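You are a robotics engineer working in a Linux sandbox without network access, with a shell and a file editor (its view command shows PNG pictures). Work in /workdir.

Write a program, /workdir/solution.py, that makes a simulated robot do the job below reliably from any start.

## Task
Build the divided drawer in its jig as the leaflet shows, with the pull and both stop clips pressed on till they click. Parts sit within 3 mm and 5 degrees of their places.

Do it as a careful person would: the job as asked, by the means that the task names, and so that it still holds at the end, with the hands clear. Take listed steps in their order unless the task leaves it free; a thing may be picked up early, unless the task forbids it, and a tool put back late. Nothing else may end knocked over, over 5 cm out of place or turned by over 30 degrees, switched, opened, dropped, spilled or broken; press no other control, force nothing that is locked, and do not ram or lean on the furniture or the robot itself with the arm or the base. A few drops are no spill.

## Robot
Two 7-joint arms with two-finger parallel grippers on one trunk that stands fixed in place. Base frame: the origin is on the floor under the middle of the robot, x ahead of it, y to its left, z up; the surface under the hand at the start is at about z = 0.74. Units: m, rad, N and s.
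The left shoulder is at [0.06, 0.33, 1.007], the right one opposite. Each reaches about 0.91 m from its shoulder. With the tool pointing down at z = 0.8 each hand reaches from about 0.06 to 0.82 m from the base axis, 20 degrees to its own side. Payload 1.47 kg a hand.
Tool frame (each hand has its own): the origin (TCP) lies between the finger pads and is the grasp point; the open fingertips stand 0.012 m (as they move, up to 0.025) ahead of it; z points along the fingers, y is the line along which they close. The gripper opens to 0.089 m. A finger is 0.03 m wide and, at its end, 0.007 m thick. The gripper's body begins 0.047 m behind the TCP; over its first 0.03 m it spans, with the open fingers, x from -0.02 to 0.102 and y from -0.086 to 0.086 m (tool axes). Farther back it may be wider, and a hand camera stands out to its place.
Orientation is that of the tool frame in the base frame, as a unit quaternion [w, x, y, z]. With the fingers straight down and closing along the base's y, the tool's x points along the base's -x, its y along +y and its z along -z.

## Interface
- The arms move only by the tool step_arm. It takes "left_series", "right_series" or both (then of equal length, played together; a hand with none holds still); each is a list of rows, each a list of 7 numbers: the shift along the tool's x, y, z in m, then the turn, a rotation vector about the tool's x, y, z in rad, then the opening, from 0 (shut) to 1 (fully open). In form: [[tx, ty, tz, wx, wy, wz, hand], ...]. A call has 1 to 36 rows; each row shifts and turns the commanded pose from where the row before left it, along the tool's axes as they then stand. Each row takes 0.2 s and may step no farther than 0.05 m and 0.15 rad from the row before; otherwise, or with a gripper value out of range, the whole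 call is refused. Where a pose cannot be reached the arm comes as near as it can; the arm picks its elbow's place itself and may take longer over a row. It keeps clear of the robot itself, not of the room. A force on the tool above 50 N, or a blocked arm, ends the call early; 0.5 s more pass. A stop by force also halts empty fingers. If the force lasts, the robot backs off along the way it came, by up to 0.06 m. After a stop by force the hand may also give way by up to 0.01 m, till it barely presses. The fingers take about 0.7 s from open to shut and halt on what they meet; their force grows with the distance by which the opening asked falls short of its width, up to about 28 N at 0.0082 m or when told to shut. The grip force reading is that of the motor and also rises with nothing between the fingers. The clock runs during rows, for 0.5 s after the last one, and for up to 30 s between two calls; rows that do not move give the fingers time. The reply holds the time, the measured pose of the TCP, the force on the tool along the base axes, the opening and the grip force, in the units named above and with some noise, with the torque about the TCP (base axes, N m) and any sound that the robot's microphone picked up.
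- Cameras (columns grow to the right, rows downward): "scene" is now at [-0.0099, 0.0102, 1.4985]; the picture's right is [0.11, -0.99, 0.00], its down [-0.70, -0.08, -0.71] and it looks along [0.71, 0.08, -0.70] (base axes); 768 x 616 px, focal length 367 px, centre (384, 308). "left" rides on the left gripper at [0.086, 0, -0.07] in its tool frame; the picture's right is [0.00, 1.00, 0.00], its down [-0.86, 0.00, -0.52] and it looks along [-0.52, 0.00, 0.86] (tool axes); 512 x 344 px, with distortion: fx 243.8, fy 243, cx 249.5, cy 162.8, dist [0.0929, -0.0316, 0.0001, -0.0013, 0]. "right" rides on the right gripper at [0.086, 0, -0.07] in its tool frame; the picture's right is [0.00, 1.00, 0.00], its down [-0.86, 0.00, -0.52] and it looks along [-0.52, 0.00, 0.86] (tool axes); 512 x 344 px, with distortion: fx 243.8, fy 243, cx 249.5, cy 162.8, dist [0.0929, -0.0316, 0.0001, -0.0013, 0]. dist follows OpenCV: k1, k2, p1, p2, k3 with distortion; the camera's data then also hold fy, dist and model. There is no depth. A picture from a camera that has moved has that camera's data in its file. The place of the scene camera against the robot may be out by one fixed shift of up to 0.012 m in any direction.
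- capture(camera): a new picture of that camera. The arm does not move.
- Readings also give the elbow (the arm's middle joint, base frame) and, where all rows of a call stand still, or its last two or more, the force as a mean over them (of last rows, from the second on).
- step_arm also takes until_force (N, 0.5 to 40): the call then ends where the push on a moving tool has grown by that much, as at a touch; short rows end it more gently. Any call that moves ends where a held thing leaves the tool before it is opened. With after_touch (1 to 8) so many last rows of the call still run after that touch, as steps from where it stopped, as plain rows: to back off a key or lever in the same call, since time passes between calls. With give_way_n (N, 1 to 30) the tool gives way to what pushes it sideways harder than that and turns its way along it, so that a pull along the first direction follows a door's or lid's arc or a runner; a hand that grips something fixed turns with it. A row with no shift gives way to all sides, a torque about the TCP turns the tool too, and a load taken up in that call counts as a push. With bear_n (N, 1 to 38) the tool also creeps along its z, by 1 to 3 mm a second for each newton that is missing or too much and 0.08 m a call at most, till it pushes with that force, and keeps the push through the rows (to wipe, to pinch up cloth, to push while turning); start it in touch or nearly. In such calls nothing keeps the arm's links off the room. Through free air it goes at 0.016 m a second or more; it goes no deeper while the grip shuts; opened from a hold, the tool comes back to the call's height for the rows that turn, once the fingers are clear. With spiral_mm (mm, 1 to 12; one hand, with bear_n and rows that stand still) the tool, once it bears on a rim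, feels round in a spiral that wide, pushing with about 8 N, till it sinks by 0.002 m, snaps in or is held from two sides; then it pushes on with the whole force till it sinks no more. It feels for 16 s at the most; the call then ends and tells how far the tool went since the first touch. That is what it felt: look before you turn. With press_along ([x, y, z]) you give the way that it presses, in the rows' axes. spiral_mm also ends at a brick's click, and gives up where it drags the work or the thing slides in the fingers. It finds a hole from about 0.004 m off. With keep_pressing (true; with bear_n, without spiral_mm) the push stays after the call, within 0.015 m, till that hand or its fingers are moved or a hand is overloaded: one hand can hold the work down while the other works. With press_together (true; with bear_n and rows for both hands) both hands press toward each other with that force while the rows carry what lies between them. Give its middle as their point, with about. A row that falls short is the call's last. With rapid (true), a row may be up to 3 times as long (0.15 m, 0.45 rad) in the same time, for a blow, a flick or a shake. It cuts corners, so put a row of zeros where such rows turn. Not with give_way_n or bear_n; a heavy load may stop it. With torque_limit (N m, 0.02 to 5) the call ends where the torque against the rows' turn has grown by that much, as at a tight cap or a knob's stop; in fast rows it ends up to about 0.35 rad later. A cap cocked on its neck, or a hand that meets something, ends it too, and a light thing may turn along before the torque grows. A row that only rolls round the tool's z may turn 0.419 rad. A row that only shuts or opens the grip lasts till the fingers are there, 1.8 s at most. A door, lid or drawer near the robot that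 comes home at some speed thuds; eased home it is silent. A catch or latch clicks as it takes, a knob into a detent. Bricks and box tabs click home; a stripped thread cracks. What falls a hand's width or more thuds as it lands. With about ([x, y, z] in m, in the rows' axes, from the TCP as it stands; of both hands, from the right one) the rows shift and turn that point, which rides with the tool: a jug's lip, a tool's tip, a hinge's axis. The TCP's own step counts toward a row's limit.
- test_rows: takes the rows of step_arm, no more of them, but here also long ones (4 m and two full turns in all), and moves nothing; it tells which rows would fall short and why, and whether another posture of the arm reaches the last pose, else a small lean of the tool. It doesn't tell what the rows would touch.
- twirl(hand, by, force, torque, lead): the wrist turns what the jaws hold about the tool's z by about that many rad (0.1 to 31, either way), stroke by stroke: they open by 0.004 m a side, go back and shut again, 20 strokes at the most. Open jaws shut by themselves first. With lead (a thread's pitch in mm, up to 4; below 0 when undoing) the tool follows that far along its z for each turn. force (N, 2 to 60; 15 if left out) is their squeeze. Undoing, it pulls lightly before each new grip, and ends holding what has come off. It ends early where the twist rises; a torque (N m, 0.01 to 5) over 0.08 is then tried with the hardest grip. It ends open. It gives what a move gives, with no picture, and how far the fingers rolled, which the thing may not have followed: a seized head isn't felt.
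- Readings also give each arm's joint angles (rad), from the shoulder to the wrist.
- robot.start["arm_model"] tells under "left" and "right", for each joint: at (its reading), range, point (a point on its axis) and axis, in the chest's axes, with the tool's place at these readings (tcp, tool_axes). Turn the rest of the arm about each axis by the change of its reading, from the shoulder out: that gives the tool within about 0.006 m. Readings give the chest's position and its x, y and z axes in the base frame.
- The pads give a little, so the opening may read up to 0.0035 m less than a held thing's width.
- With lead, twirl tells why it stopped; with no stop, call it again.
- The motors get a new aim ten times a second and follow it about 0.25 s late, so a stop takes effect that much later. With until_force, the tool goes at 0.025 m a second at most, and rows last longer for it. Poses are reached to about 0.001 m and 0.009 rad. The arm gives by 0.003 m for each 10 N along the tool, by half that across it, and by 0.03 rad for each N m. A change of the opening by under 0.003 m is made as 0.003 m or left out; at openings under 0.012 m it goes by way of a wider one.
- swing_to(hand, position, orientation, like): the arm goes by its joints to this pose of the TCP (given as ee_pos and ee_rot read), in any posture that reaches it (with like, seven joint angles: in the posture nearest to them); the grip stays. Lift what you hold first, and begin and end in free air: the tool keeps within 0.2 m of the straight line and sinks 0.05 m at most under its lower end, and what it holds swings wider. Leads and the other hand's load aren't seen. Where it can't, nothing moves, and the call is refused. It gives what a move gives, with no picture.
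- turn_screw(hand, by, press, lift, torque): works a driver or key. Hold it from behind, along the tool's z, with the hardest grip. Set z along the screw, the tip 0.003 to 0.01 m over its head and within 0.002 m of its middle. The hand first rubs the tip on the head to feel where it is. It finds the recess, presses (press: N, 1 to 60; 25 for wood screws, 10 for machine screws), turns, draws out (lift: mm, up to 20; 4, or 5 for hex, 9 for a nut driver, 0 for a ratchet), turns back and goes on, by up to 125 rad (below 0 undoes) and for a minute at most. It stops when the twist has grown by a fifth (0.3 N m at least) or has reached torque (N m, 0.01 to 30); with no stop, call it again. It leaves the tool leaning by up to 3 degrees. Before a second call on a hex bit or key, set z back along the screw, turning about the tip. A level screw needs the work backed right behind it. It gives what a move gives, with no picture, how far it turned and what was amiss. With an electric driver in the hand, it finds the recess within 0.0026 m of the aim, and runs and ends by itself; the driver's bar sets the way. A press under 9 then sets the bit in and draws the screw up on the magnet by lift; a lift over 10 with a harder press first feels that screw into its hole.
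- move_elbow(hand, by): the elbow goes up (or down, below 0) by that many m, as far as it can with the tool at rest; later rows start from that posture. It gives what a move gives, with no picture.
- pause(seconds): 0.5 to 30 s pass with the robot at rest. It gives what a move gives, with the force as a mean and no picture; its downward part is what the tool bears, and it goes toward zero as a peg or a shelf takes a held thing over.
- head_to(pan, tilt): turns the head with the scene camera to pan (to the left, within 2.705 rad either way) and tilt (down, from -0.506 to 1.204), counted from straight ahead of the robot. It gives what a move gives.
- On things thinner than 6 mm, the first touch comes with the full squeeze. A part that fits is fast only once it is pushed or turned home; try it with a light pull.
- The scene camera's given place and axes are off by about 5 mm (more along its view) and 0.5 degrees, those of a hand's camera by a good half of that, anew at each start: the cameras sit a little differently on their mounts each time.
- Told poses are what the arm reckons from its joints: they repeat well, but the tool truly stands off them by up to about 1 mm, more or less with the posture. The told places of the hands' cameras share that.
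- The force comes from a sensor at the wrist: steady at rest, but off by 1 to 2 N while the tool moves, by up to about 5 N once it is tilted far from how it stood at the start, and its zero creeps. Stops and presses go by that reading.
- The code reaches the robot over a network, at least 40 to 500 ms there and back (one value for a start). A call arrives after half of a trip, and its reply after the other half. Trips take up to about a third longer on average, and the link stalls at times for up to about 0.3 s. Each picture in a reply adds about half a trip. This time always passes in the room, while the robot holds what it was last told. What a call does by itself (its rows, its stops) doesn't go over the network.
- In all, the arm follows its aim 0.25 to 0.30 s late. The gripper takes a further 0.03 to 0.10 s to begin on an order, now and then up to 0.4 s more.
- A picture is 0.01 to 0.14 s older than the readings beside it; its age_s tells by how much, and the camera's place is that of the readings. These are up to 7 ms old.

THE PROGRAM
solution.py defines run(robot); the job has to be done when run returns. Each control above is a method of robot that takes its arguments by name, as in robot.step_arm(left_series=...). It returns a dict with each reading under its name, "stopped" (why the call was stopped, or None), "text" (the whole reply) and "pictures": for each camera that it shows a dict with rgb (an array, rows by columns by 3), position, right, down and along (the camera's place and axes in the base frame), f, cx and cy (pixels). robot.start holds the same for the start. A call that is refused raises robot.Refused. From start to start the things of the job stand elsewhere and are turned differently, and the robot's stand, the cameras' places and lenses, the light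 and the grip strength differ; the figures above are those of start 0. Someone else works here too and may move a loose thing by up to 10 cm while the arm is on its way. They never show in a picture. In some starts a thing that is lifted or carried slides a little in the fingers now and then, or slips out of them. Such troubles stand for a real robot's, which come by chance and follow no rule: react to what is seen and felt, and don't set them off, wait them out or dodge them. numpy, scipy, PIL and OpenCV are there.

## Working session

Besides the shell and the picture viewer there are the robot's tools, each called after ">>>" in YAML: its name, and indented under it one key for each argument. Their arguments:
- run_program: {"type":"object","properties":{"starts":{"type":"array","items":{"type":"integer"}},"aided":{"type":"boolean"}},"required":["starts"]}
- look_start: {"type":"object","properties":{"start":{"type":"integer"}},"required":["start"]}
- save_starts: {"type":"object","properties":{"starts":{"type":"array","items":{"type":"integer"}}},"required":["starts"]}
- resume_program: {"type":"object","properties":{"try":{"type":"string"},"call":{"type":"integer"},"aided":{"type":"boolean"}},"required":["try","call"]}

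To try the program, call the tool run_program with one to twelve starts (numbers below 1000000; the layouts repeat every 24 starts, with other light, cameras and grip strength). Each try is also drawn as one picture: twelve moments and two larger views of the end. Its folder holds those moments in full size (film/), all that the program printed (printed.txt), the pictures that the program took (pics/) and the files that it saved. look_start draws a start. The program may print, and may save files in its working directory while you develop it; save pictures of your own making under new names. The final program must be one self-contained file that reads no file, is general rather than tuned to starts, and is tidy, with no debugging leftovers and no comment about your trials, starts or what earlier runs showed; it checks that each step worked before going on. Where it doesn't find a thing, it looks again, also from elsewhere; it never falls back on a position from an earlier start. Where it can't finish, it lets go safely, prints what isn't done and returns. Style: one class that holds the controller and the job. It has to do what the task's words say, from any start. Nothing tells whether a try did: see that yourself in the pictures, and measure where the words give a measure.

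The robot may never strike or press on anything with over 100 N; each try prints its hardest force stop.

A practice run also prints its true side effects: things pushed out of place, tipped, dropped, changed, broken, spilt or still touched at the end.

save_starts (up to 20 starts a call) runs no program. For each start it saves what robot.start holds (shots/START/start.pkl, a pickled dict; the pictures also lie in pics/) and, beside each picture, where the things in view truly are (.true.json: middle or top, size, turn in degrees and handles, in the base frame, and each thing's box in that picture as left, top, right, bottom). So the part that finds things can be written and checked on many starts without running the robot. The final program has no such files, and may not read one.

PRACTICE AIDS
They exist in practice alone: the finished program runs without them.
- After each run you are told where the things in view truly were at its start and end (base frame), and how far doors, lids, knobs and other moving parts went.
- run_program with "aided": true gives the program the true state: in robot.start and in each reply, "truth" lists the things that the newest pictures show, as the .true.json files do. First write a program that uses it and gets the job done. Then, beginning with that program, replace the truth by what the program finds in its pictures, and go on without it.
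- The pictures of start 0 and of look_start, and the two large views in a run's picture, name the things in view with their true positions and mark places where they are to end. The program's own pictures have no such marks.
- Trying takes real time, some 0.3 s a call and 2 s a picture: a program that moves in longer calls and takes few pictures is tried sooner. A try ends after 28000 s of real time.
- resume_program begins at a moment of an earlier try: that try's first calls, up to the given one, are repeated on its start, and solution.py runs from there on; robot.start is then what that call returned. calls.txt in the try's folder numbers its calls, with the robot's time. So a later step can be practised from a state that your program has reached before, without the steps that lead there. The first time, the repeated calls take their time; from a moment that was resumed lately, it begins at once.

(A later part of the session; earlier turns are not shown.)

```bash
cd /workdir && cat src/a0_head.py src/a1_init.py src/b_shape.py src/c_arm.py
```

```text
"""Builds the divided drawer in its jig, with two arms, three cameras and the sense of touch.

Poses are 4 x 4 matrices in the base frame and lengths are metres, except in the tables of boxes,
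which are in millimetres. A part's frame has its origin in the middle of its foot, x along its
length and z up. The jig's frame lies on the bench under the middle of the drawer, x to the back.
"""
import itertools
from contextlib import suppress

import cv2
import numpy as np
from numpy.linalg import inv, norm
from scipy import ndimage
from scipy.spatial import cKDTree
from scipy.spatial.transform import Rotation

MM = 0.001
HANDS = ("left", "right")
BENCH = 0.74
FULL_OPENING = 0.0888
PARTITION = 0.004
TURN_STEP = np.radians(0.5)
# How well a shape's outline may match the pictures.
FAINT, LIKELY, SURE = 0.45, 0.8, 1.15

# Boxes are (x from, x to, y from, y to, z from, z to) and count for both signs of x.
# A shape is its solid boxes less its hollow ones.
WALL = [(0, 150, -8, 8, 0, 68)]
WALL_SLOTS = [(39.1, 47.9, 0, 8, 0, 68), (129.3, 138.7, 4, 8, 0, 68), (128.3, 139.7, 0, 4, 0, 68)]
SHAPES = {
    "bottom": ([(0, 105, -150, 150, 0, 7), (0, 89, -150, 150, 0, 13.5)], []),
    "felt": ([(0, 87.3, -126.6, 126.6, 13.6, 13.7)], []),
    "front": (WALL, WALL_SLOTS + [(0, 25.5, -8, 8, 65, 68)]),
    "back": (WALL, WALL_SLOTS + [(76.5, 101.5, -8, 8, 65, 68)]),
    "side": ([(0, 89, -6, 6, 0, 61), (89, 92.7, -4.4, 4.4, 0, 61), (92.7, 96.5, -5.3, 5.3, 0, 61)],
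             [(27.1, 35.9, 1.2, 6, 0, 61)]),
    "short divider": ([(0, 96, -4, 4, 0, 42)], [(26.75, 36.25, -4, 4, 20, 42)]),
    "long divider": ([(0, 132, -4, 4, 0, 42)], [(38.75, 48.25, -4, 4, 0, 22)]),
    "bin": ([(0, 37.7, -24.8, 24.8, 3, 44), (0, 35.5, -22.5, 22.5, 0, 3)], [(2, 35.5, -22.5, 22.5, 3, 44)]),
    "pull": ([(0, 25, -21, 21, 0, 14)], [(0, 25, 1.5, 18, 0, 11), (0, 25, -18, -1.5, 0, 11)]),
    "clip": ([(0, 12, -11.5, 11.5, 0, 14), (0, 12, -4, 4, 14, 28)], [(0, 12, -8.5, 8.5, 0, 11)]),
    "jig": ([(0, 121, -166, 166, 0, 5), (56, 121, 151, 166, 0, 21), (56, 121, -166, -151, 0, 21),
             (106, 121, 81, 166, 0, 21), (106, 121, -166, -81, 0, 21)], []),
    "rack": ([(0, 65, -24, 24, -4, 0), (45, 65, -24, 24, 0, 18.5)], []),
    "sheet": ([(0, 210, 0, 0.1, 0, 300)], []),
    "leaflet": ([(0, 215, -5, 12, 0, 310)], []),
    "bench": ([(0, 2000, -2000, 2000, -500, 0)], []),
    "trunk": ([(0, 50, -80, 20, 0, 850), (255, 405, -15, 135, 0, 330)], []),
}
PANELS = ("front", "back", "side", "short divider", "long divider")
PRESS_POINTS = {"pull": (0, 9.75, 14), "clip": (0, 0, 28)}
PULL_SEAMS = (-1.5, -18.3)
# Roll and pitch (degrees) at which parts can lie on the bench, the upright way first.
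BOX_RESTS = ((0, 0), (90, 0), (-90, 0), (180, 0), (0, 90), (0, -90))
RESTS = {"bin": BOX_RESTS, "pull": BOX_RESTS, "clip": ((0, 0), (119, 0), (-119, 0), (0, 90), (0, -90)),
         **dict.fromkeys(PANELS, BOX_RESTS[:3])}
SYMMETRIC = ("short divider", "long divider", "bin", "clip")

# The leaflet's steps: name, shape, colour, place in the jig (mm, mm, mm, degrees), and how far
# the part has to go down (mm) from where it first meets the others.
STEPS = [
    ("back", "back", "pale", (97, 0, 7, 90), 14),
    ("front", "front", "white", (-97, 0, 7, -90), 14),
    ("left side", "side", "pale", (0, 134, 13.7, 180), 61.3),
    ("right side", "side", "pale", (0, -134, 13.7, 0), 61.3),
    ("right short divider", "short divider", "brown", (0, -43.5, 13.7, 0), 61.3),
    ("left short divider", "short divider", "brown", (0, 43.5, 13.7, 0), 61.3),
    ("far long divider", "long divider", "brown", (31.5, 0, 13.7, 90), 61.3),
    ("near long divider", "long divider", "brown", (-31.5, 0, 13.7, 90), 61.3),
    ("green bin", "bin", "green", (62.2, 87.7, 13.7, 90), 61.3),
    ("yellow bin", "bin", "yellow", (62.2, 0, 13.7, 90), 61.3),
    ("blue bin", "bin", "blue", (62.2, -87.7, 13.7, 90), 61.3),
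    ("pull", "pull", "white", (-106.75, 0, 61, -90), 14),
    ("left clip", "clip", "orange", (97, 89, 61, 90), 14),
    ("right clip", "clip", "orange", (97, -89, 61, 90), 14),
]

# Colours against the bench's, as logarithms: red over green, blue over green and brightness; the direction
# (degrees) in which the first two vary most; and how much they vary along it, across it and in brightness.
COLOURS = {
    "bench": (0, 0, -0.03, 115, 0.03, 0.012, 0.16),
    "beech": (0.1, -0.12, -0.5, 115, 0.055, 0.025, 0.32),
    "pale": (0.06, -0.16, -0.17, 117, 0.12, 0.018, 0.27),
    "white": (-0.04, 0.105, -0.1, 120, 0.04, 0.014, 0.25),
    "brown": (0.23, -0.18, -0.67, 123, 0.11, 0.03, 0.33),
    "felt": (-0.12, 0.07, -0.3, 110, 0.03, 0.018, 0.18),
    "green": (-0.46, -0.31, -0.75, 30, 0.17, 0.09, 0.45),
    "yellow": (0.15, -0.95, -0.32, 96, 0.35, 0.07, 0.3),
    "blue": (-0.42, 0.45, -0.63, 139, 0.17, 0.06, 0.42),
    "orange": (0.36, -0.62, -0.13, 118, 0.24, 0.06, 0.22),
    "finger": (0.03, -0.03, -1.25, 120, 0.06, 0.03, 0.3),
}

# The outline of a finger as its camera sees it: edges from the middle of the pad's end, anticlockwise.
FINGER_EDGES = [((7.05, 14, -27), (7.05, 14, -12)), ((15.15, 7.03, -17), (15.15, 7.03, -3)),
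                ((14.7, 6.3, -1.2), (14.7, 2.7, -1.2)), ((11, 0.13, -0.57), (-11, 0.13, -0.57)),
                ((-15.4, 0.15, -5), (-15.4, 0.15, -28))]

# What lies behind the fingers, in the tool's frame: palm, body, wrist, plug, camera and its stalk.
HAND_BODY = [(-25, 35, -55, 55, -60, -44), (-41, 41, -55, 55, -150, -58), (-41, 41, -41, 41, -240, -150),
             (-60, -40, -21, 21, -121, -77), (69, 113, -24, 24, -100, -63), (40, 70, -12, 12, -135, -85)]


def shift(x=0.0, y=0.0, z=0.0):
    pose = np.eye(4)
    pose[:3, 3] = x, y, z
    return pose


def twist(vector):
    pose = np.eye(4)
    pose[:3, :3] = cv2.Rodrigues(np.asarray(vector, float))[0]
    return pose


def turn(axis, degrees):
    return twist(np.eye(3)["xyz".index(axis)] * np.radians(degrees))


def rotation_vector(pose):
    return Rotation.from_matrix(pose[:3, :3]).as_rotvec()


def carry(pose, points):
    return points @ np.swapaxes(pose[..., :3, :3], -1, -2) + pose[..., None, :3, 3]


def unit(vectors):
    return vectors / (norm(vectors, axis=-1, keepdims=True) + 1e-12)


def nudges(frame, steps):
    """Motions by these steps (a shift and a rotation vector each) along and about a frame's axes."""
    poses = np.tile(np.eye(4), (len(steps), 1, 1))
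    poses[:, :3, :3], poses[:, :3, 3] = Rotation.from_rotvec(steps[:, 3:]).as_matrix(), steps[:, :3]
    return frame @ poses @ inv(frame)


def spread(x, y, z, roll=0.0, pitch=0.0, yaw=0.0):
    """How far a pose may be off, from millimetres and degrees."""
    return np.r_[np.array([x, y, z]) * MM, np.radians([roll, pitch, yaw])] + 1e-7


def heading(pose):
    return np.degrees(np.arctan2(pose[1, 0], pose[0, 0]))


def tilt(pose):
    return np.degrees(np.arccos(np.clip(pose[2, 2], -1, 1)))


def attitude(pose):
    """Roll and pitch in degrees."""
    return np.degrees(np.arctan2(pose[2, 1], pose[2, 2])), -np.degrees(np.arcsin(np.clip(pose[2, 0], -1, 1)))


def other_hand(hand):
    return HANDS[hand == "left"]


class Record:
    """A few named values."""

    def __init__(self, **values):
        vars(self).update(values)


class Setback(Exception):
    """A step did not work; the message says how."""


class DrawerBuilder:
    """The controller of both arms, and the job."""

    def __init__(self, robot):
        self.robot = robot
        self.now = robot.start
        self.arms = {hand: self.read_arm(hand) for hand in HANDS}
        self.aim = {hand: self.tool(hand) for hand in HANDS}
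        self.opening = {hand: self.width(hand) for hand in HANDS}
        self.mounts = {camera: np.eye(4) for camera in HANDS + ("scene",)}
        self.cameras = {hand: inv(self.aim[hand]) @ self.camera_pose(robot.start["pictures"][hand]) for hand in HANDS}
        self.shapes = {kind: self.make_shape(*boxes) for kind, boxes in SHAPES.items()}
        self.shapes["pull"].edges = np.vstack([self.shapes["pull"].edges,
                                               np.array([[(-25, y, 14), (25, y, 14)] for y in PULL_SEAMS]) * MM])
        self.skins = {}
        self.clicks = 0
        self.bare = np.array([(x, y, 0.1) for x in np.arange(0.45, 0.8, 0.02) for y in np.arange(-0.55, 0.55, 0.02)])
        self.balance = {}
        self.chance = np.random.default_rng(0)
        self.jig = self.overview = self.bare_tree = None
        self.fixtures = []
        self.bench = self.add_fixture("bench", shift(z=BENCH))
        self.add_fixture("trunk", shift(z=BENCH) @ turn("z", -90))
        self.parts = [Record(name=name, kind=kind, colour=colour, drop=drop * MM, pose=None, hand=None, grip=None,
                             grasp=None, seen=None, stood=None, edges=None, planned=None, tried=[], misfits=0,
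                             place=shift(x * MM, y * MM, z * MM) @ turn("z", yaw), shaken=False, clicked=False, done=False)
                      for name, kind, colour, (x, y, z, yaw), drop in STEPS]

    def add_fixture(self, kind, pose):
        self.fixtures.append(Record(name=kind, kind=kind, pose=pose, hand=None))
        return self.fixtures[-1]

    # ------------------------------------------------------------------ readings

    def tool(self, hand):
        w, x, y, z = self.now[hand + "_ee_rot"]
        pose = shift(*self.now[hand + "_ee_pos"])
        pose[:3, :3] = Rotation.from_quat([x, y, z, w]).as_matrix()
        return pose

    def joints(self, hand):
        return np.array(self.now[hand + "_joint angles"])

    def force(self, hand):
        return np.array(self.now[hand + "_ft_force"])

    def width(self, hand):
        return self.now[hand + "_grip_width"]

    # ------------------------------------------------------------------ shapes and room

    @staticmethod
    def box_skin(boxes, spacing):
        """Points all over the faces of boxes."""
        points = []
        for box in boxes:
            lines = [np.linspace(a, b, int((b - a) / spacing) + 2) for a, b in box.reshape(3, 2)]
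            grid = np.stack(np.meshgrid(*lines, indexing="ij"), -1).reshape(-1, 3)
            points.append(grid[((grid == box[0::2]) | (grid == box[1::2])).any(1)])
        return np.vstack(points)

    def make_shape(self, solid, hollow):
        """The boxes that fill a shape, points on its skin, and the ends of its edges."""
        solid, hollow = ([np.array(box) * MM for a, b, *rest in boxes for box in ((a, b, *rest), (-b, -a, *rest))]
                         for boxes in (solid, hollow))
        cuts = [np.unique([box[2 * k:2 * k + 2] for box in solid + hollow]) for k in range(3)]
        middles = np.stack(np.meshgrid(*[(c[1:] + c[:-1]) / 2 for c in cuts], indexing="ij"), -1)
        filled = np.zeros(middles.shape[:3], bool)
        for boxes, value in ((solid, True), (hollow, False)):
            for box in boxes:
                filled[((middles > box[0::2]) & (middles < box[1::2])).all(-1)] = value
        cells = []
        for j, k in np.ndindex(filled.shape[1:]):
            for run, in ndimage.find_objects(ndimage.label(filled[:, j, k])[0]):
                cells.append([*cuts[0][[run.start, run.stop]], *cuts[1][j:j + 2], *cuts[2][k:k + 2]])
        edges = []
        for axis in range(3):
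            first, second = (axis + 1) % 3, (axis + 2) % 3
            padded = np.pad(filled.transpose(axis, first, second), ((0, 0), (1, 1), (1, 1))).astype(int)
            count = padded[:, 1:, 1:] + padded[:, :-1, 1:] + padded[:, 1:, :-1] + padded[:, :-1, :-1]
            for j, k in np.ndindex(count.shape[1:]):
                for run, in ndimage.find_objects(ndimage.label(count[:, j, k] % 2)[0]):
                    edges.append([np.roll([end, cuts[first][j], cuts[second][k]], axis)
                                  for end in cuts[axis][[run.start, run.stop]]])
        shape = self.block(np.array(cells))
        shape.skin, shape.edges = self.box_skin(shape.cells, max(0.014, shape.size.max() / 25)), np.array(edges)
        return shape

    @staticmethod
    def block(cells):
        low, high = cells[:, 0::2].min(0), cells[:, 1::2].max(0)
        return Record(cells=cells, size=high - low, middle=(low + high) / 2)

    @staticmethod
    def fingertip(opening):
        """How far the fingertips stand ahead of the TCP."""
        return np.sqrt(0.055 ** 2 - (opening / 2 - 0.009) ** 2) - 0.0299

    def finger_boxes(self, opening):
        tip, half = self.fingertip(opening) / MM, opening / 2 / MM
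        boxes = [(-15.6, 15.6, half, half + 7, tip - 38, tip), (-9.5, 9.5, half, half + 13, tip - 40, tip - 9),
                 (-10, 10, half, half + 19, tip - 60, tip - 37), (-10, 10, half, half + 33, -45, -25),
                 (-12, 12, 10, min(half + 52, 87), -60, -32)]
        return np.array([box for a, b, c, d, e, f in boxes for box in ((a, b, c, d, e, f), (a, b, -d, -c, e, f))]) * MM

    def hand_skin(self, opening):
        key = round(opening / MM)
        if key not in self.skins:
            self.skins[key] = np.vstack([self.box_skin(self.finger_boxes(key * MM), 0.008),
                                         self.box_skin(np.array(HAND_BODY) * MM, 0.014)])
        return self.skins[key]

    def things(self, but=None):
        """All that stands on the bench, as far as it is known."""
        return [thing for thing in self.fixtures + self.parts
                if thing.pose is not None and thing.hand is None and thing is not but]

    def obstacles(self, hand):
        """All that a hand has to keep off: the things on the bench, the other hand and its load."""
        other = other_hand(hand)
        self.shapes[other] = self.block(np.vstack([self.finger_boxes(self.width(other)), np.array(HAND_BODY) * MM]))
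        load = [Record(kind=part.kind, pose=self.tool(other) @ part.grip) for part in self.parts if part.hand == other]
        return self.things() + load + [Record(kind=other, pose=self.tool(other))]

    def middle(self, thing, pose=None):
        return carry(thing.pose if pose is None else pose, self.shapes[thing.kind].middle[None])[0]

    def clearance(self, kind, pose, things):
        return self.gaps(carry(pose, self.shapes[kind].skin), things).min()

    def gaps(self, points, things, reach=0.06):
        """Each point's distance from the nearest of the things, up to reach."""
        gaps = np.full(len(points), reach)
        middle, extent = (points.max(0) + points.min(0)) / 2, np.ptp(points, axis=0) / 2
        for thing in things:
            shape, spin, origin = self.shapes[thing.kind], thing.pose[:3, :3], thing.pose[:3, 3]
            half = shape.size / 2 + reach
            if (np.abs((middle - origin) @ spin - shape.middle) > half + extent @ np.abs(spin)).any():
                continue
            local = (points - origin) @ spin
            near = (np.abs(local - shape.middle) < half).all(1)
            if near.any():
                outside = np.maximum(shape.cells[:, 0::2] - local[near, None], local[near, None] - shape.cells[:, 1::2])
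                gaps[near] = np.minimum(gaps[near], norm(np.maximum(outside, 0), axis=2).min(1))
        return gaps

    def is_clear(self, hand, joints, tool, points, things, margin):
        """Whether the forearm, and these points that ride with the tool, keep off the things and the other shoulder."""
        pivots = self.forward(hand, joints)[1]
        arm = np.vstack([np.linspace(pivots[3], pivots[4], 8), pivots[6]])
        return (norm(arm - self.arms[other_hand(hand)].shoulder, axis=1).min() > 0.225
                and self.gaps(carry(tool, points), things, margin).min() >= margin
                and self.gaps(arm, [thing for thing in things if thing.kind != "trunk"], 0.06).min() >= 0.06)

    # ------------------------------------------------------------------ kinematics

    def read_arm(self, hand):
        start = self.robot.start
        model = start["arm_model"][hand]
        chest = shift(*start["chest position"])
        chest[:3, :3] = np.transpose(start["chest axes"])
        tool = shift(*model["tcp"])
        tool[:3, :3] = Rotation.from_matrix(np.transpose(model["tool_axes"])).as_matrix()
        tool = chest @ tool
        points, axes = carry(chest, np.array(model["point"])), np.array(model["axis"]) @ chest[:3, :3].T
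        wrist = carry(inv(tool), points)[4]
        return Record(at=np.array(model["at"]), limits=np.transpose(model["range"]) + [[0.09], [-0.09]], tool=tool,
                      points=points, axes=axes / norm(axes, axis=1, keepdims=True), shoulder=points[0],
                      length=-wrist[2], offset=norm(wrist[:2]),
                      span=norm(points[3] - points[0]) + norm(points[4] - points[3]) - 0.011)

    def forward(self, hand, joints):
        """The tool's pose, and a point on each joint's axis and its direction."""
        arm = self.arms[hand]
        spin, offset, points, axes = np.eye(3), np.zeros(3), np.empty((7, 3)), np.empty((7, 3))
        for k in range(7):
            points[k], axes[k] = spin @ arm.points[k] + offset, spin @ arm.axes[k]
            spin = spin @ cv2.Rodrigues(arm.axes[k] * (joints[k] - arm.at[k]))[0]
            offset = points[k] - spin @ arm.points[k]
        whole = shift(*offset)
        whole[:3, :3] = spin
        return whole @ arm.tool, points, axes

    def distance(self, places, hands=HANDS):
        """How far places on the bench lie from the nearest of the shoulders."""
        return np.min([norm((places - self.arms[hand].shoulder)[..., :2], axis=-1) for hand in hands], axis=0)

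    def slack(self, hand, tool):
        """How much farther the arm could comfortably stretch."""
        arm = self.arms[hand]
        flange = tool[:3, 3] - arm.length * tool[:3, 2] - arm.shoulder
        ahead = flange @ tool[:3, 2]
        return arm.span - np.hypot(ahead, norm(flange - ahead * tool[:3, 2]) - arm.offset)

    def solve(self, hand, tool, seed=None):
        """Joint angles for a pose with the elbow as upright as may be, or None."""
        arm = self.arms[hand]
        low, high = arm.limits
        if self.slack(hand, tool) < -0.003:
            return None
        if seed is None:
            flange = tool[:3, 3] - arm.length * tool[:3, 2] - arm.shoulder
            seed = np.array([-np.arctan2(flange[1], flange[0]), 0.3, 0, 1.5, 0, 1, 0])
            rest = inv(self.forward(hand, seed)[0]) @ tool
            seed[6] = -np.arctan2(rest[1, 0] - rest[0, 1], rest[0, 0] + rest[1, 1])
        joints = np.clip(seed, low, high)
        for _ in range(60):
            now, points, axes = self.forward(hand, joints)
            error = np.r_[tool[:3, 3] - now[:3, 3], 0.3 * rotation_vector(tool @ inv(now)), -0.003 * joints[2]]
            slopes = np.vstack([np.cross(axes, now[:3, 3] - points).T, 0.3 * axes.T, 0.003 * np.eye(7)[2]])
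            for _ in range(2):
                step = np.linalg.solve(slopes.T @ slopes + 1e-5 * np.eye(7), slopes.T @ error)
                slopes[:, ((joints <= low) & (step < 0)) | ((joints >= high) & (step > 0))] = 0
            joints = np.clip(joints + step / max(1, np.abs(step).max() / 0.3), low, high)
            if np.abs(step).max() < 0.002:
                break
        easy = abs(joints[2]) < 0.9 and abs(joints[4]) < 2.2 and -1.4 < joints[5] < 2.4
        return joints if easy and norm(error[:6]) < MM else None
```

```bash
cd /workdir && cat src/d_move.py
```

```text
    # ------------------------------------------------------------------ motion

    def held(self, hand):
        return next((part for part in self.parts if part.hand == hand), None)

    def load(self, hand):
        """Points on the hand and on what it holds, in the tool's frame."""
        part = self.held(hand)
        points = self.hand_skin(self.width(hand))
        return points if part is None else np.vstack([points, carry(part.grip, self.shapes[part.kind].skin)])

    def holds(self, hand, grasp):
        return max(grasp.least - 0.0035, grasp.least / 2) < self.width(hand) < grasp.width + 0.0035

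    def heed(self, hand, reply):
        """Takes in the reply to a move, and returns why it stopped early, if it did."""
        self.now = reply
        self.clicks += any(sound in str(reply.get("heard")) for sound in ("snap", "click"))
        short = "out of reach" in reply["text"]
        if reply["stopped"] or short:
            self.aim[hand] = self.tool(hand)
        for part in self.parts:
            if part.hand and self.opening[part.hand] == 0 and self.width(part.hand) < part.grasp.least / 2:
                part.seen = self.tool(part.hand) @ part.grip
                part.hand = part.pose = None
                self.shake()
                raise Setback(f"the {part.name} slipped out of the fingers")
        if short:
            raise Setback(f"the {hand} arm fell short")
        return reply["stopped"]

    def follow(self, hand, poses, pace, rest=0, **options):
        """Moves the tool in straight lines through poses, then waits `rest` rows. Returns why it stopped, if it did."""
        grip, rows = min(self.opening[hand] / FULL_OPENING, 1.0), []
        for start, end in zip([self.aim[hand]] + poses, poses):
            way, spin = (end - start)[:3, 3], rotation_vector(inv(start) @ end)
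            count = max(1, int(np.ceil(max(norm(way) / pace, norm(spin) / 0.1) - 1e-6)))
            rows += [np.r_[way @ (start @ twist(spin * k / count))[:3, :3] / count, spin / count, grip].tolist()
                     for k in range(count)]
        rows += [[0.0] * 6 + [grip]] * rest
        for first in range(0, len(rows), 36):
            if self.heed(hand, self.robot.step_arm(**{hand + "_series": rows[first:first + 36]}, **options)):
                return self.now["stopped"]
        self.aim[hand] = poses[-1]
        return None

    def glide(self, hand, pose=None, opening=None, pace=0.015, **options):
        if opening is not None:
            self.opening[hand] = opening
        return self.follow(hand, [self.aim[hand] if pose is None else pose], pace, **options)

    def lift(self, hand, height, **options):
        return self.glide(hand, shift(z=height) @ self.aim[hand], **options)

    def settle(self, hand, pose):
        """Brings the measured pose as near to this one as the arm's steps allow."""
        self.glide(hand, pose, rest=2)
        for _ in range(3):
            tool = self.tool(hand)
            way = np.round(0.92 * (pose - tool)[:3, 3] / MM) * MM
            spin = np.round(0.92 * rotation_vector(pose @ inv(tool)) / TURN_STEP) * TURN_STEP
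            if not (way.any() or spin.any()):
                break
            aim = twist(spin) @ self.aim[hand]
            aim[:3, 3] = self.aim[hand][:3, 3] + way
            self.glide(hand, aim, rest=2)

    def route(self, hand, start, end, points, things, splits=2):
        """Postures to swing through from one posture to another, clear of all things, or None."""
        path = np.linspace(start, end, int(np.abs(end - start).max() / 0.06) + 3)
        tools = np.array([self.forward(hand, joints)[0] for joints in path])
        places = tools[:, :3, 3]
        astray = norm(places - np.linspace(places[0], places[-1], len(path)), axis=1).max()
        sag = places[[0, -1], 2].min() - places[:, 2].min()
        margin = np.clip(min(self.gaps(carry(tool, points), things).min() for tool in tools[[0, -1]]) - 0.003, MM, 0.02)
        if astray < 0.25 and sag < 0.07 and all(
                self.is_clear(hand, joints, tool, points, things, margin) for joints, tool in zip(path, tools)):
            return [end] if astray < 0.15 and sag < 0.035 else list(np.linspace(start, end, 4)[1:])
        inward = (self.arms[hand].shoulder - places.mean(0)) * [1, 1, 0]
        for up, back, share in itertools.product((0.02, 0.08, 0.16), (0.03, 0.1), (0.5, 0, 1)) if splits else ():
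            k = round(share * (len(path) - 1))
            middle = shift(*inward / norm(inward) * back) @ tools[k]
            middle[2, 3] = places[[0, k, -1], 2].max() + up
            between = self.solve(hand, middle, path[k])
            if between is not None and self.is_clear(hand, between, middle, points, things, 0.025):
                first = self.route(hand, start, between, points, things, splits - 1)
                second = first and self.route(hand, between, end, points, things, splits - 1)
                if second:
                    return first + second
        return None

    def swing(self, hand, pose, seed=None):
        """Takes the tool to a pose in free air, by the joints."""
        end = self.solve(hand, pose, seed)
        if end is None:
            raise Setback(f"the {hand} arm does not reach that far")
        route = self.route(hand, self.joints(hand), end, self.load(hand), self.obstacles(hand))
        if route is None:
            self.now = self.robot.move_elbow(hand=hand, by=0.15)
            route = self.route(hand, self.joints(hand), end, self.load(hand), self.obstacles(hand))
        if route is None:
            raise Setback(f"the {hand} arm finds no free way")
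        for joints in route:
            goal = pose if joints is route[-1] else self.forward(hand, joints)[0]
            if self.held(hand) and self.carry_leg(hand, joints, goal) or self.swing_leg(hand, joints, goal):
                raise Setback(f"the {hand} arm was stopped on its way")

    def carry_leg(self, hand, joints, pose):
        """Covers a swing's way in rows, which is gentler on a load."""
        path = np.linspace(self.joints(hand), joints, 40)
        tools = [self.forward(hand, between)[0] for between in path]
        steps = [max(norm((b - a)[:3, 3]) / 0.025, norm(rotation_vector(inv(a) @ b)) / 0.1) for a, b in zip(tools, tools[1:])]
        count = int(np.ceil(1.1 * sum(steps)))
        shares = np.interp(np.linspace(0, sum(steps), count + 1)[1:-1], np.cumsum([0] + steps), np.linspace(0, 1, 40))
        return self.follow(hand, [self.forward(hand, path[0] + share * (joints - path[0]))[0] for share in shares] + [pose], 0.03)

    def swing_leg(self, hand, joints, pose):
        """One swing; while it is refused, the same way is covered piece by piece in straight lines."""
        if np.abs(self.joints(hand) - joints).max() < 0.4 and norm((self.tool(hand) - pose)[:3, 3]) < 0.004:
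            return self.glide(hand, pose) if self.aim[hand] is not pose else None
        x, y, z, w = Rotation.from_matrix(pose[:3, :3]).as_quat().tolist()
        for between in np.linspace(self.joints(hand), joints, 6)[1:]:
            try:
                reply = self.robot.swing_to(hand=hand, position=pose[:3, 3].tolist(), orientation=[w, x, y, z],
                                            like=joints.tolist())
            except self.robot.Refused:
                if self.glide(hand, self.forward(hand, between)[0], pace=0.025):
                    return self.now["stopped"]
            else:
                self.aim[hand] = pose
                return self.heed(hand, reply)
        return self.glide(hand, pose)

    def lines(self, part, end):
        """Lines over the bench from a held part to a place. A small one had best go round the drawer, and off the rim."""
        start, (x, y, _) = self.middle(part, self.aim[part.hand] @ part.grip), carry(inv(self.jig.pose), end[None])[0]
        ring = carry(self.jig.pose, np.array(list(itertools.product((-0.155, x, 0.16), (-0.205, y, 0.205), [0]))))
        found = []
        for count in range(1 if part.kind in PANELS else 3):
            for corners in itertools.permutations(ring, count):
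                points = np.array([start, *corners, end]) * [1, 1, 0]
                lengths = np.cumsum([0, *norm(np.diff(points, axis=0), axis=1)])
                line = np.transpose([np.interp(np.linspace(0, lengths[-1], 60), lengths, values) for values in points.T])
                over = (np.abs(carry(inv(self.jig.pose), line)[:, :2]) < [0.115, 0.16]).all(1)
                awkward = (self.rim_distance(line) < 0.06) | (self.distance(line) > 0.76)
                risk = lengths[-1] * np.mean(1 + 10 * over + 5 * awkward) + 0.02 * count
                found.append(Record(places=line, length=lengths[-1], risk=risk))
        return sorted(found, key=lambda line: line.risk)

    def skim(self, part, line, end, haste):
        """Tool poses that take a held part along a line just above all things, or None.

        The tool turns as on the way to the posture `end`, and has done so after a share 1 / `haste` of the line.
        """
        hand, margin = part.hand, 0.018 + self.shapes[part.kind].size[0] / 30
        joints, points, things, tools = self.joints(hand), self.load(hand), self.obstacles(hand), []
        for share in np.linspace(0, 1, int(max(line.length / 0.015, haste * np.abs(end - joints).max() / 0.13)) + 2):
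            tool = self.forward(hand, joints + min(haste * share, 1) * (end - joints))[0]
            tool[:3, 3] += line.places[round(59 * share)] - self.middle(part, tool @ part.grip)
            tool[2, 3] += BENCH + 0.03 - carry(tool, points)[:, 2].min()
            for _ in range(7):
                while self.gaps(carry(tool, points), things, margin).min() < margin:
                    tool[2, 3] += 0.006
                if self.slack(hand, tool) >= 0:
                    break
                tool[:2, 3] += unit((self.arms[hand].shoulder - tool[:3, 3])[:2]) * 0.005
            tools.append(tool)
        for tool, height in zip(tools, ndimage.maximum_filter1d([tool[2, 3] for tool in tools], 3)):
            tool[2, 3], before = height, joints
            joints = self.solve(hand, tool, before)
            if (joints is None or np.abs(joints - before).max() > 0.7
                    or not self.is_clear(hand, joints, tool, points, things, margin - 0.006)):
                return None
        return tools if np.abs(joints - end).max() < 1 else None

    def rise(self, hand):
        top = self.overhead(hand, self.aim[hand], self.load(hand))
        if norm((top - self.aim[hand])[:3, 3]) > 0.004:
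            self.glide(hand, top)

    def travel(self, hand, pose, seed=None, opening=None):
        """Up, across and down to a pose, with the other arm out of the way."""
        self.park(other_hand(hand))
        near = norm((pose - self.aim[hand])[:3, 3]) < 0.02 and norm(rotation_vector(inv(pose) @ self.aim[hand])) < 0.25
        if not near:
            self.rise(hand)
            self.swing(hand, self.overhead(hand, pose, self.load(hand)), seed)
        if self.glide(hand, pose, opening, rest=1):
            raise Setback(f"the {hand} arm was stopped on its way down")

    def park(self, hand):
        """Draws an arm back beside its shoulder, out of the other's way and out of the head's view."""
        side = 1 if hand == "left" else -1
        pose = shift(*self.arms[hand].shoulder + [0.14, 0.22 * side, 0.045]) @ turn("z", 20 * side) @ turn("x", 180)
        if norm((pose - self.aim[hand])[:3, 3]) > 0.01:
            self.rise(hand)
            self.swing(hand, pose)
```

```bash
cd /workdir && cat src/e_plan.py
```

```text
    # ------------------------------------------------------------------ planning

    def overhead(self, hand, tool, points):
        """A pose above the tool's, drawn in till it can be reached, that clears a whole drawer."""
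        lowest = carry(tool, points)[:, 2].min()
        pose = shift(z=max(0.0, BENCH + 0.105 - lowest)) @ tool
        inward = (self.arms[hand].shoulder - pose[:3, 3]) * [1, 1, 0]
        while self.slack(hand, pose) < 0 and norm(pose[:3, 3] - tool[:3, 3]) < 0.3:
            pose = shift(*inward / norm(inward) * 0.005) @ pose
        return pose

    def site(self, part, pose, things, rise=0.035, cost=0.0, slant=0, rest=None):
        """A pose at which a part is to be taken up or, if it has a `rest` to come to, let go."""
        itself = [] if rest is not None else [Record(name=part.name, kind=part.kind, pose=pose)]
        return Record(part=part, pose=pose, rest=rest, others=things, things=things + itself, rise=rise, cost=cost,
                      slant=slant, known={})

    def access(self, hand, grasp, site):
        """Joint angles at a site, if the hand can come down to it and go up again, loaded or not."""
        key = hand, id(grasp)
        if key not in site.known:
            site.known[key] = self.try_access(hand, grasp, site), grasp
        return site.known[key][0]

    @staticmethod
    def backed_off(tool, distance):
        """A tool pose moved up as steeply as the faces between its fingers allow."""
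        return shift(*unit([0, 0, 1] - tool[2, 1] * tool[:3, 1]) * distance) @ tool

    def try_access(self, hand, grasp, site):
        tool = site.pose @ (grasp.approach if site.rest is None else grasp.pose)
        above = self.backed_off(tool, site.rise)
        if min(self.slack(hand, tool), self.slack(hand, above)) < 0 or any(
                (hand, site.rest is None) == (tried.hand, tried.taking) and np.abs(tool - tried.tool)[:3].dot([1, 1, 1, 15]).max() < 0.4
                for tried in site.part.tried):
            return None
        opened, shut = self.hand_skin(grasp.opening), self.hand_skin(grasp.width)
        if (self.gaps(carry(tool, opened), site.things, 0.002).min() < 0.0018
                or self.gaps(carry(tool, shut), site.others, 0.002).min() < 0.0012):
            return None
        joints = self.solve(hand, tool)
        if joints is None or not self.is_clear(hand, joints, tool, opened, site.things, 0.0018):
            return None
        loaded = np.vstack([opened, carry(inv(grasp.pose), self.shapes[site.part.kind].skin)])
        lifted = shift(z=site.rise) @ tool
        top = self.overhead(hand, lifted, loaded)
        raised = self.solve(hand, top, joints)
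        if raised is None or np.abs(raised - joints).max() > 0.9:
            return None
        way = [(shift(*(top - lifted)[:3, 3] * share) @ lifted, loaded, 0.005) for share in (0.3, 0.6, 1)]
        clear = all(self.is_clear(hand, raised, pose, points, site.others, margin)
                    for pose, points, margin in way + [(above, opened, 0.0018)])
        return joints if clear else None

    def grasp_pose(self, facing, lean, offset, top, depth, width):
        """A tool pose with the camera toward `facing` and the pads `depth` below `top`, their middle at `offset`."""
        angle, tip = np.radians(abs(lean)), self.fingertip(width)
        corner = tip * np.sin(angle) - 0.0156 * np.cos(angle)
        middle = corner + (min(0.0312 * np.cos(angle), depth / np.tan(angle + 1e-9)) - depth * np.tan(angle)) / 2
        height = top - depth + tip * np.cos(angle) + 0.0156 * np.sin(angle)
        return turn("z", facing) @ shift(offset - np.sign(lean) * middle, 0, height) @ turn("y", -lean) @ turn("x", 180)

    def grasps(self, part, roll=0):
        """Ways to take a part from above as it stands, or as it lies rolled, the easiest first.

        The `final` ones suit the drawer. A rolled panel is pinched by its corners and may turn in the fingers.
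        """
        outline = carry(turn("x", roll), self.shapes[part.kind].skin)
        top, leans, skews = outline[:, 2].max(), (0, 10, 20, 30, 40, 45), (0, -15, 15, -25, 25)
        # Each kind: facing, spare opening, depths (mm), leans, offsets (mm), skews, and whether it suits the drawer.
        if part.kind in PANELS and roll:
            depths = np.minimum(np.ptp(outline[:, 2]) / MM - np.array([2.2, 4]), 36)
            kinds = [(0, 12, depths, leans, (0, 20, 40, 60, 88), (0,), False)]
        elif part.kind in PANELS:
            kinds = [(0, 16, (31, 21), leans, (0, 20, 40, 60, 88), (0,), True),
                     (0, 7, (18, 12), leans, (0, 40, 80), (0, -15, 15, -30, 30, -45, 45, -60, 60), False)]
        elif roll:
            kinds = [(90, 12, (24, 19, 14), leans, (0,), (0, -20, 20), False),
                     (0, 8, (24.5, 13), leans, (0, 4, 8, 12), (0,), False)]
        elif part.kind == "clip":
            kinds = [(90, 12, (12.2,), leans, (0,), (0,), True), (0, 12, (11,), leans, (0, 8), (0,), False)]
        else:
            depths = (30,) if part.kind == "bin" else (11.8,)
            kinds = [(facing, 14, depths, leans + (55,), (0, 12, 24), skews, False) for facing in (0, 90)]
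            kinds.append((90, 14, (26, 19), leans[:-1], (0,), (0,), True) if part.kind == "bin"
                         else (0, 14, depths, leans, (0,), (0,), True))
        found, (axis, gape) = [], ("x", 0.3) if part.kind in PANELS else ("z", 0.5)
        for facing, spare, depths, leans, offsets, skews, final in kinds:
            for depth in depths:
                between = outline[outline[:, 2] > top - depth * MM - (0.002 if roll else 0)]
                low, high = between.min(0), between.max(0)
                length, width = (high - low)[[1, 0] if facing else [0, 1]]
                if part.kind == "bin" and final:
                    width = PARTITION
                base = turn("x", -roll) @ shift(*(low + high)[:2] / 2)
                pivot = base @ shift(z=top - depth * MM / 2)
                for flip, lean, offset, skew in itertools.product((0, 180), leans, offsets, skews):
                    if offset * MM <= max(length / 2 - 0.012, 0.012):
                        held = base @ self.grasp_pose(facing + flip, lean, -offset * MM, top, depth * MM, width)
                        cost = lean / 40 + offset / 40 + (depths[0] - depth) / 12 + abs(skew) / 10 - spare / 10
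                        found.append(Record(pose=held, approach=pivot @ turn(axis, skew) @ inv(pivot) @ held, width=width,
                                            opening=min(width + (spare + abs(skew) * gape) * MM, FULL_OPENING),
                                            least=0.008 if roll else width, cost=cost, final=final))
        return sorted(found, key=lambda grasp: grasp.cost)

    def free_grasps(self, part, poses):
        """Grasps across a part from any side that keep the hand off the bench at all of these poses, the best first."""
        shape, found = self.shapes[part.kind], []
        spacing = 0.002 if part.kind in PRESS_POINTS else 0.004
        skin = self.box_skin(shape.cells, spacing)
        frames = [shift(*shape.middle) @ spin for spin in (turn("z", 90), np.eye(4), turn("x", 90))]
        for frame in frames[:2] if part.kind == "clip" else frames:
            local = carry(inv(frame), skin)
            width = np.ptp(local[:, 1])
            if width > 0.078 or max(abs((pose @ frame)[2, 1]) for pose in poses) > 0.8:
                continue
            faces = [local[side * local[:, 1] > width / 2 - MM] for side in (-1, 1)]
            for angle, flip in itertools.product(range(0, 360, 5 if len(poses) > 1 else 15), (0, 180)):
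                spin = turn("y", angle) @ turn("z", flip)
                if max((pose @ frame @ spin)[2, 2] for pose in poses) < -0.35:
                    found += self.grasps_along(frame @ spin, [face @ spin[:3, :3] for face in faces], width, spacing, poses)
        return sorted(found, key=lambda grasp: grasp.cost)

    def grasps_along(self, frame, faces, width, spacing, poses):
        """Grasps with the tool turned as the frame, in which two opposite faces are given as points."""
        points, opening = np.vstack(faces), min(width + 0.014, FULL_OPENING)
        extent = min(np.abs(points[:, 0]).max() + 0.008, 0.09)
        hand = np.vstack([self.hand_skin(opening)[::7], self.box_skin(self.finger_boxes(width), 1)])
        heights = [(carry(pose @ frame, hand)[:, 2].min() - BENCH, (pose @ frame)[2, :3]) for pose in poses]
        found = []
        for offset in np.linspace(-extent, extent, 13):
            strips = [face[np.abs(face[:, 0] - offset) < 0.0156] for face in faces]
            for depth in np.arange(0.006, 0.03, 0.002) if min(map(len, strips)) else ():
                tip = np.vstack(strips)[:, 2].min() + depth
                place = np.array([offset, 0, tip - self.fingertip(width)])
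                if min(lowest + up @ place for lowest, up in heights) < 0.002:
                    continue
                pads = [strip[strip[:, 2] < tip] for strip in strips]
                area = min(len(np.unique(np.round(pad[:, ::2] / spacing), axis=0)) for pad in pads) * spacing ** 2
                if area > 6e-5:
                    pose = frame @ shift(*place)
                    lean = max(tilt(there @ pose @ turn("x", 180)) for there in poses)
                    cost = 1e-4 / area + abs(np.vstack(pads)[:, 0].mean()) / 0.04 + lean / 40
                    found.append(Record(pose=pose, approach=pose, width=width, least=width, opening=opening, cost=cost))
        return found

    def seats(self, part, things):
        """Sites at which the part may be let go in the drawer; a far wall may be set in aslant."""
        place, rise = self.jig.pose @ part.place, part.drop + 0.008
        seats = [self.site(part, place @ turn("z", flip), things, rise, rest=place @ turn("z", flip))
                 for flip in ((0, 180) if part.kind in SYMMETRIC else (0,))]
        if part.kind == "back":
            seats += [self.site(part, place @ shift(y=0.0072) @ turn("x", -slant) @ shift(y=-0.008), things, rise,
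                                1 + slant / 4, slant, place) for slant in range(4, 19, 2)]
        return seats

    def best_move(self, start, grasps, goals):
        """The cheapest choice of hand, grasp and goal that works at both ends."""
        best = None
        for grasp, goal in sorted(itertools.product(grasps, goals), key=lambda pair: pair[0].cost + pair[1].cost):
            if best and grasp.cost + goal.cost >= best.cost:
                break
            for hand in HANDS:
                if (start.known.get((hand, id(grasp)), [True])[0] is None or self.access(hand, grasp, goal) is None
                        or self.access(hand, grasp, start) is None):
                    continue
                ends = np.array([self.access(hand, grasp, site) for site in (start, goal)])
                cost = (grasp.cost + goal.cost + 0.1 * np.ptp(ends[:, 6]) + 0.5 * np.abs(ends[:, 2]).sum()
                        + 0.6 * np.maximum(1.1 - ends[:, 3], 0).sum() + 2 * np.maximum(ends[:, 3] - 2.7, 0).sum())
                if best is None or cost < best.cost:
                    best = Record(hand=hand, grasp=grasp, start=start, goal=goal, cost=cost, act=self.put_down)
        return best

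    def resting(self, kind, place, yaw, roll=0, pitch=0):
        """The pose of a part that touches the bench with its middle over a place."""
        shape = self.shapes[kind]
        pose = turn("z", yaw) @ turn("y", pitch) @ turn("x", roll) @ shift(*-shape.middle)
        return shift(place[0], place[1], BENCH - carry(pose, shape.skin)[:, 2].min()) @ pose

    def free_places(self, part, things):
        """Places on the bare bench with room for the part: first those that are roomy, far from the rim and on its way."""
        room = min(norm(self.shapes[part.kind].size[:2]) / 2, 0.038)
        places = np.c_[self.bare[:, :2], np.full(len(self.bare), BENCH + 0.004)]
        gaps = self.gaps(places, [thing for thing in things if thing.kind != "bench"], 0.13)
        free = (np.minimum(gaps, self.bare[:, 2]) > room + 0.005) & (self.distance(places) < 0.72)
        costs = (norm(places - (self.jig.pose @ part.place)[:3, 3], axis=1) + 3 * np.maximum(self.distance(places) - 0.6, 0)
                 - 3 * np.minimum(gaps, room + 0.06) - 5 * np.minimum(self.bare[:, 2], 0.11))
        chosen = []
        for k in np.argsort(costs):
            if free[k]:
                chosen.append(places[k])
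                free &= norm(places - places[k], axis=1) > 0.05
        return chosen

    def berths(self, part, place, things, releases):
        """Sites at a place for each way of turning the part. It is let go at each (roll, pitch); the first is its rest."""
        solids, sites = [thing for thing in things if thing.kind != "bench"], []
        for yaw in range(0, 360, 30):
            rest = self.resting(part.kind, place, yaw, *releases[0])
            ends = carry(rest, self.shapes[part.kind].skin[[0, -1]])
            if self.clearance(part.kind, rest, solids) > 0.008 and all(map(self.is_on_bench, ends)):
                sites += [self.site(part, self.resting(part.kind, place, yaw, *release), things, rest=rest,
                                    cost=norm(np.subtract(release, releases[0])) / 15) for release in releases]
        return sites

    def usable(self, grasps, site, count):
        """The first few grasps that some hand can make at a site, no two nearly the same."""
        chosen = []
        for grasp in grasps:
            if (len(chosen) < count and all(np.abs(grasp.approach - other.approach)[:3].dot([1, 1, 1, 10]).max() > 0.05
                                            for other in chosen)
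                    and any(self.access(hand, grasp, site) is not None for hand in HANDS)):
                chosen.append(grasp)
        return chosen

    def set_down(self, start, grasps, places, releases, later, onward):
        """A move to one of the places, such that `onward` finds a way on from there among the `later` things."""
        grasps = self.usable(grasps, start, 10)
        takes = [(hand, grasp) for hand in HANDS for grasp in grasps if self.access(hand, grasp, start) is not None]
        for place in (place for place in places if takes and self.distance(place, {hand for hand, _ in takes}) < 0.78):
            goals, thens = [], {}
            for goal in self.berths(start.part, place, start.others, releases):
                if all(self.access(hand, grasp, goal) is None for hand, grasp in takes):
                    continue
                if id(goal.rest) not in thens:
                    thens[id(goal.rest)] = onward(self.site(start.part, goal.rest, later))
                if thens[id(goal.rest)]:
                    goal.cost += thens[id(goal.rest)].cost
                    goals.append(goal)
            move = self.best_move(start, grasps, goals)
            if move:
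                return move
        return None

    def righting(self, part, pose):
        """Grasps by which one hand can stand a fallen part up, and the tilts at which it may let go."""
        roll = np.sign(pose[2, 1]) * (part.kind == "clip")
        releases = [(0, 0)] + [(roll * degrees, 0) for degrees in (20, 25) if roll]
        grasps = [grasp for release in releases
                  for grasp in self.free_grasps(part, [pose, self.resting(part.kind, pose[:2, 3], 0, *release)])]
        return sorted(grasps, key=lambda grasp: grasp.cost), releases

    def origin(self, part, pose, things):
        """The site at which a part lies, with the lift that frees it from what is around it."""
        rise = next((rise for rise in (0.035, 0.05, 0.07) if self.clearance(part.kind, shift(z=rise) @ pose, things) > 0.006), 0.09)
        return self.site(part, pose, things, rise)

    def next_move(self, part, things, later=None):
        """The part's next move: into the drawer, or else to where it can go on from, now or among `later` things."""
        things, then = ([thing for thing in group if thing.name != part.name] for group in (things, later or things))
        start, seats, grasps = self.origin(part, part.pose, things), self.seats(part, then), self.grasps(part)
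        finals = [grasp for grasp in grasps if grasp.final]
        move = tilt(part.pose) < 4 and not later and self.best_move(start, finals, seats)
        if move:
            move.act = self.seat
            return move

        def to_drawer(site):
            return self.best_move(site, finals, seats)

        places, (turning, releases) = self.free_places(part, things + then), self.righting(part, part.pose)
        return (tilt(part.pose) < 50 and self.set_down(start, grasps, places, [(0, 0)], then, to_drawer)
                or self.set_down(start, turning, places, releases, then, to_drawer)
                or part.kind in PANELS and self.passing_move(start, finals, places, to_drawer)
                or self.tumbling_move(start, places, then))

    def any_grasps(self, part):
        """All ways to get hold of a part as it lies."""
        roll, pitch = attitude(part.pose)
        level = abs(pitch) < 30 and (part.kind in PANELS + ("clip",) or abs(roll) < 15)
        return ((self.grasps(part, roll * (abs(roll) > 15)) if level else []) + self.free_grasps(part, [part.pose])
                + ([] if part.kind in PANELS else self.pinches(part)))

    def pinches(self, part):
        """Grasps from above on a small part, however it lies. It will turn in the fingers as they shut."""
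        skin, found = carry(part.pose, self.box_skin(self.shapes[part.kind].cells, 0.003)), []
        for facing, depth in itertools.product(heading(self.jig.pose) + np.arange(0, 360, 22.5), (0.016, 0.012, 0.008)):
            points = skin @ turn("z", facing)[:3, :3]
            top = points[:, 2].max()
            between = points[points[:, 2] > top - depth]
            low, high = between.min(0), between.max(0)
            base, width = inv(part.pose) @ turn("z", facing) @ shift(*(low + high)[:2] / 2), (high - low)[1]
            for lean, offset, spare in itertools.product((0, 15, 30, 45, -15), (0, 7, -7), (12, 5)) if width < 0.075 else ():
                pose = base @ self.grasp_pose(0, lean, offset * MM, top, depth, width)
                found.append(Record(pose=pose, approach=pose, width=width, opening=width + spare * MM, least=0.007,
                                    cost=4 + abs(lean) / 40 + abs(offset) / 10 - depth / 0.01 - spare / 10))
        return sorted(found, key=lambda grasp: grasp.cost)

    def passing_grasps(self, part, pose):
        """Grasps on a fallen panel that leave room for the other hand."""
        return [grasp for grasp in self.free_grasps(part, [pose]) if abs(grasp.pose[0, 3]) > 0.025]

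    def tumbling_move(self, start, places, later):
        """A move that leaves a fallen part lying in the open, where it can be stood up."""
        part = start.part
        rests = sorted(RESTS[part.kind][1:], key=lambda rest: -self.resting(part.kind, (0, 0), 0, *rest)[2, :3] @ part.pose[2, :3])
        for rest in rests:
            pose = self.resting(part.kind, (0, 0), 0, *rest)
            onward = (self.passing_grasps(part, pose) if part.kind in PANELS else self.righting(part, pose)[0])[:12]
            grasps, releases = ((self.any_grasps(part), [rest, attitude(part.pose)]) if rest is rests[0]
                                else (self.free_grasps(part, [part.pose, pose]), [rest]))
            move = onward and self.set_down(start, grasps, places, releases, later,
                                            lambda site: next(iter(self.usable(onward, site, 1)), None))
            if move:
                return move
        return None

    def pushers(self, part, angle):
        """Poses of the shut fingers just behind a part that is to be pushed along a heading, given as grasps."""
        way, found = turn("z", angle)[:3, 0], []
        foot = carry(part.pose, self.shapes[part.kind].skin)[:, 2].min()
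        for facing, lean, height, aside in itertools.product(range(0, 360, 90), (0, 20, 35, 45), (4, 11), (0, 4, -4, 8, -8)):
            tool = (shift(*self.middle(part)[:2] + np.array([-way[1], way[0]]) * aside * MM)
                    @ self.grasp_pose(angle + facing, lean, 0, foot + height * MM, MM, 0))
            while self.gaps(carry(tool, self.hand_skin(0)), [part], 0.01).min() < 0.004:
                tool = shift(*-way * 0.003) @ tool
            pose = inv(part.pose) @ tool
            found.append(Record(pose=pose, approach=pose, width=0, opening=0, cost=lean / 40 + (height + abs(aside)) / 10))
        return found

    def shoving_move(self, part):
        """A push with the fingertips that slides a part to where a hand can get hold of it."""
        start = self.origin(part, part.pose, self.things(but=part))
        solids, grasps = [thing for thing in start.others if thing.kind != "bench"], self.any_grasps(part)
        grasps, skin = grasps[::len(grasps) // 400 + 1], carry(part.pose, self.box_skin(self.shapes[part.kind].cells, 0.005))

        def overlap(way):
            return np.sum(self.gaps(skin + way + [0, 0, 0.002], solids, MM) == 0)

        angles = np.r_[heading(part.pose) + np.arange(0, 360, 90), heading(self.jig.pose) + np.arange(0, 360, 45)]
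        for distance, angle in itertools.product((0.04, 0.07, 0.11, 0.16), angles):
            way = turn("z", angle)[:3, 0] * distance
            poses = [shift(*way * share) @ part.pose for share in np.linspace(0.2, 1, 5)]
            if (self.rim_distance(self.middle(part, poses[-1])) > 0.04
                    and all(overlap(way * share) <= overlap(0) + 3 for share in np.linspace(0, 1, int(distance / 0.007)))
                    and self.usable(grasps, self.origin(part, poses[-1], start.others), 1)):
                sites = [self.origin(part, pose, start.others) for pose in poses]
                pushers = [pusher for pusher in self.pushers(part, angle) if all(
                    self.usable([pusher], site, 1) for site in sites[:-1])]
                move = self.best_move(start, pushers, sites[-1:])
                if move:
                    move.act, move.way = None, way
                    return move
        return None

    def passing_move(self, start, finals, places, onward):
        """A move in which one hand picks up a fallen panel, and the other takes it over and stands it on the bench."""
        part, grasps = start.part, self.usable(self.passing_grasps(start.part, start.pose), start, 40)
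        seconds = [grasp for grasp in finals if grasp.pose[2, 2] < -0.9]
        for hand in sorted(HANDS, key=lambda hand: self.distance(self.middle(part), [hand])):
            taker = other_hand(hand)
            firsts = [grasp for grasp in grasps if self.access(hand, grasp, start) is not None]
            berths = (goal for place in places if firsts and self.distance(place, [taker]) < 0.7
                      for goal in self.berths(part, place, start.others, [(0, 0)]))
            goals = list(itertools.islice((goal for goal in berths if onward(self.site(part, goal.rest, start.others))), 24))
            trees = {id(first): cKDTree(carry(first.pose, self.hand_skin(first.opening))) for first in firsts}
            for first, second in sorted(itertools.product(firsts, seconds), key=lambda pair: pair[0].cost + pair[1].cost):
                points = carry(second.pose, self.hand_skin(second.opening + 0.01))
                if trees[id(first)].query(points, distance_upper_bound=0.03)[0].min() < 0.03:
                    continue
                goal = next((goal for goal in goals if self.access(taker, second, goal) is not None), None)
                meeting = goal and self.meeting(start, {hand: first, taker: second})
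                if meeting is not None:
                    return Record(hand=hand, grasp=first, start=start, meeting=meeting, second=second, goal=goal,
                                  act=self.pass_over)
        return None

    def meeting(self, start, grasps):
        """A pose in the air at which each hand can hold a part by its grasp and draw back, or None."""
        middle = (self.arms["left"].shoulder + self.arms["right"].shoulder) / 2
        ahead = max(self.jig.pose[0, 3] - 0.06, middle[0] + 0.42)
        spins = [turn("z", yaw) @ turn("x", roll) for yaw in (0, 180, 30, 210, -30, 150) for roll in range(0, 360, 15)]

        def awkwardness(spin):
            left, right = ((spin @ grasps[hand].pose)[:3, 2] for hand in HANDS)
            return max(left @ [0, 0.7, 0.7], right @ [0, -0.7, 0.7])

        for back, height, spin in itertools.product((0, 0.05), (0.15, 0.21), sorted(spins, key=awkwardness)[:4]):
            pose = shift(ahead - back, middle[1], BENCH + height) @ spin @ shift(*-self.shapes[start.part.kind].middle)
            tools = [(hand, pose @ grasps[hand].pose @ shift(z=-back)) for hand in HANDS for back in (0, 0.08)]
            postures = [self.solve(hand, tool) for hand, tool in tools]
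            if all(joints is not None and self.is_clear(hand, joints, tool, self.hand_skin(FULL_OPENING), start.others, 0.03)
                   for (hand, tool), joints in zip(tools, postures)):
                return pose
        return None

    def things_before(self, part):
        """The bench as it will be when a part's turn comes."""
        earlier = list(itertools.takewhile(lambda other: other is not part, self.parts))
        built = [Record(name=other.name, kind=other.kind, pose=self.jig.pose @ other.place) for other in earlier]
        return built + [thing for thing in self.things() if all(thing is not other for other in earlier)]
```

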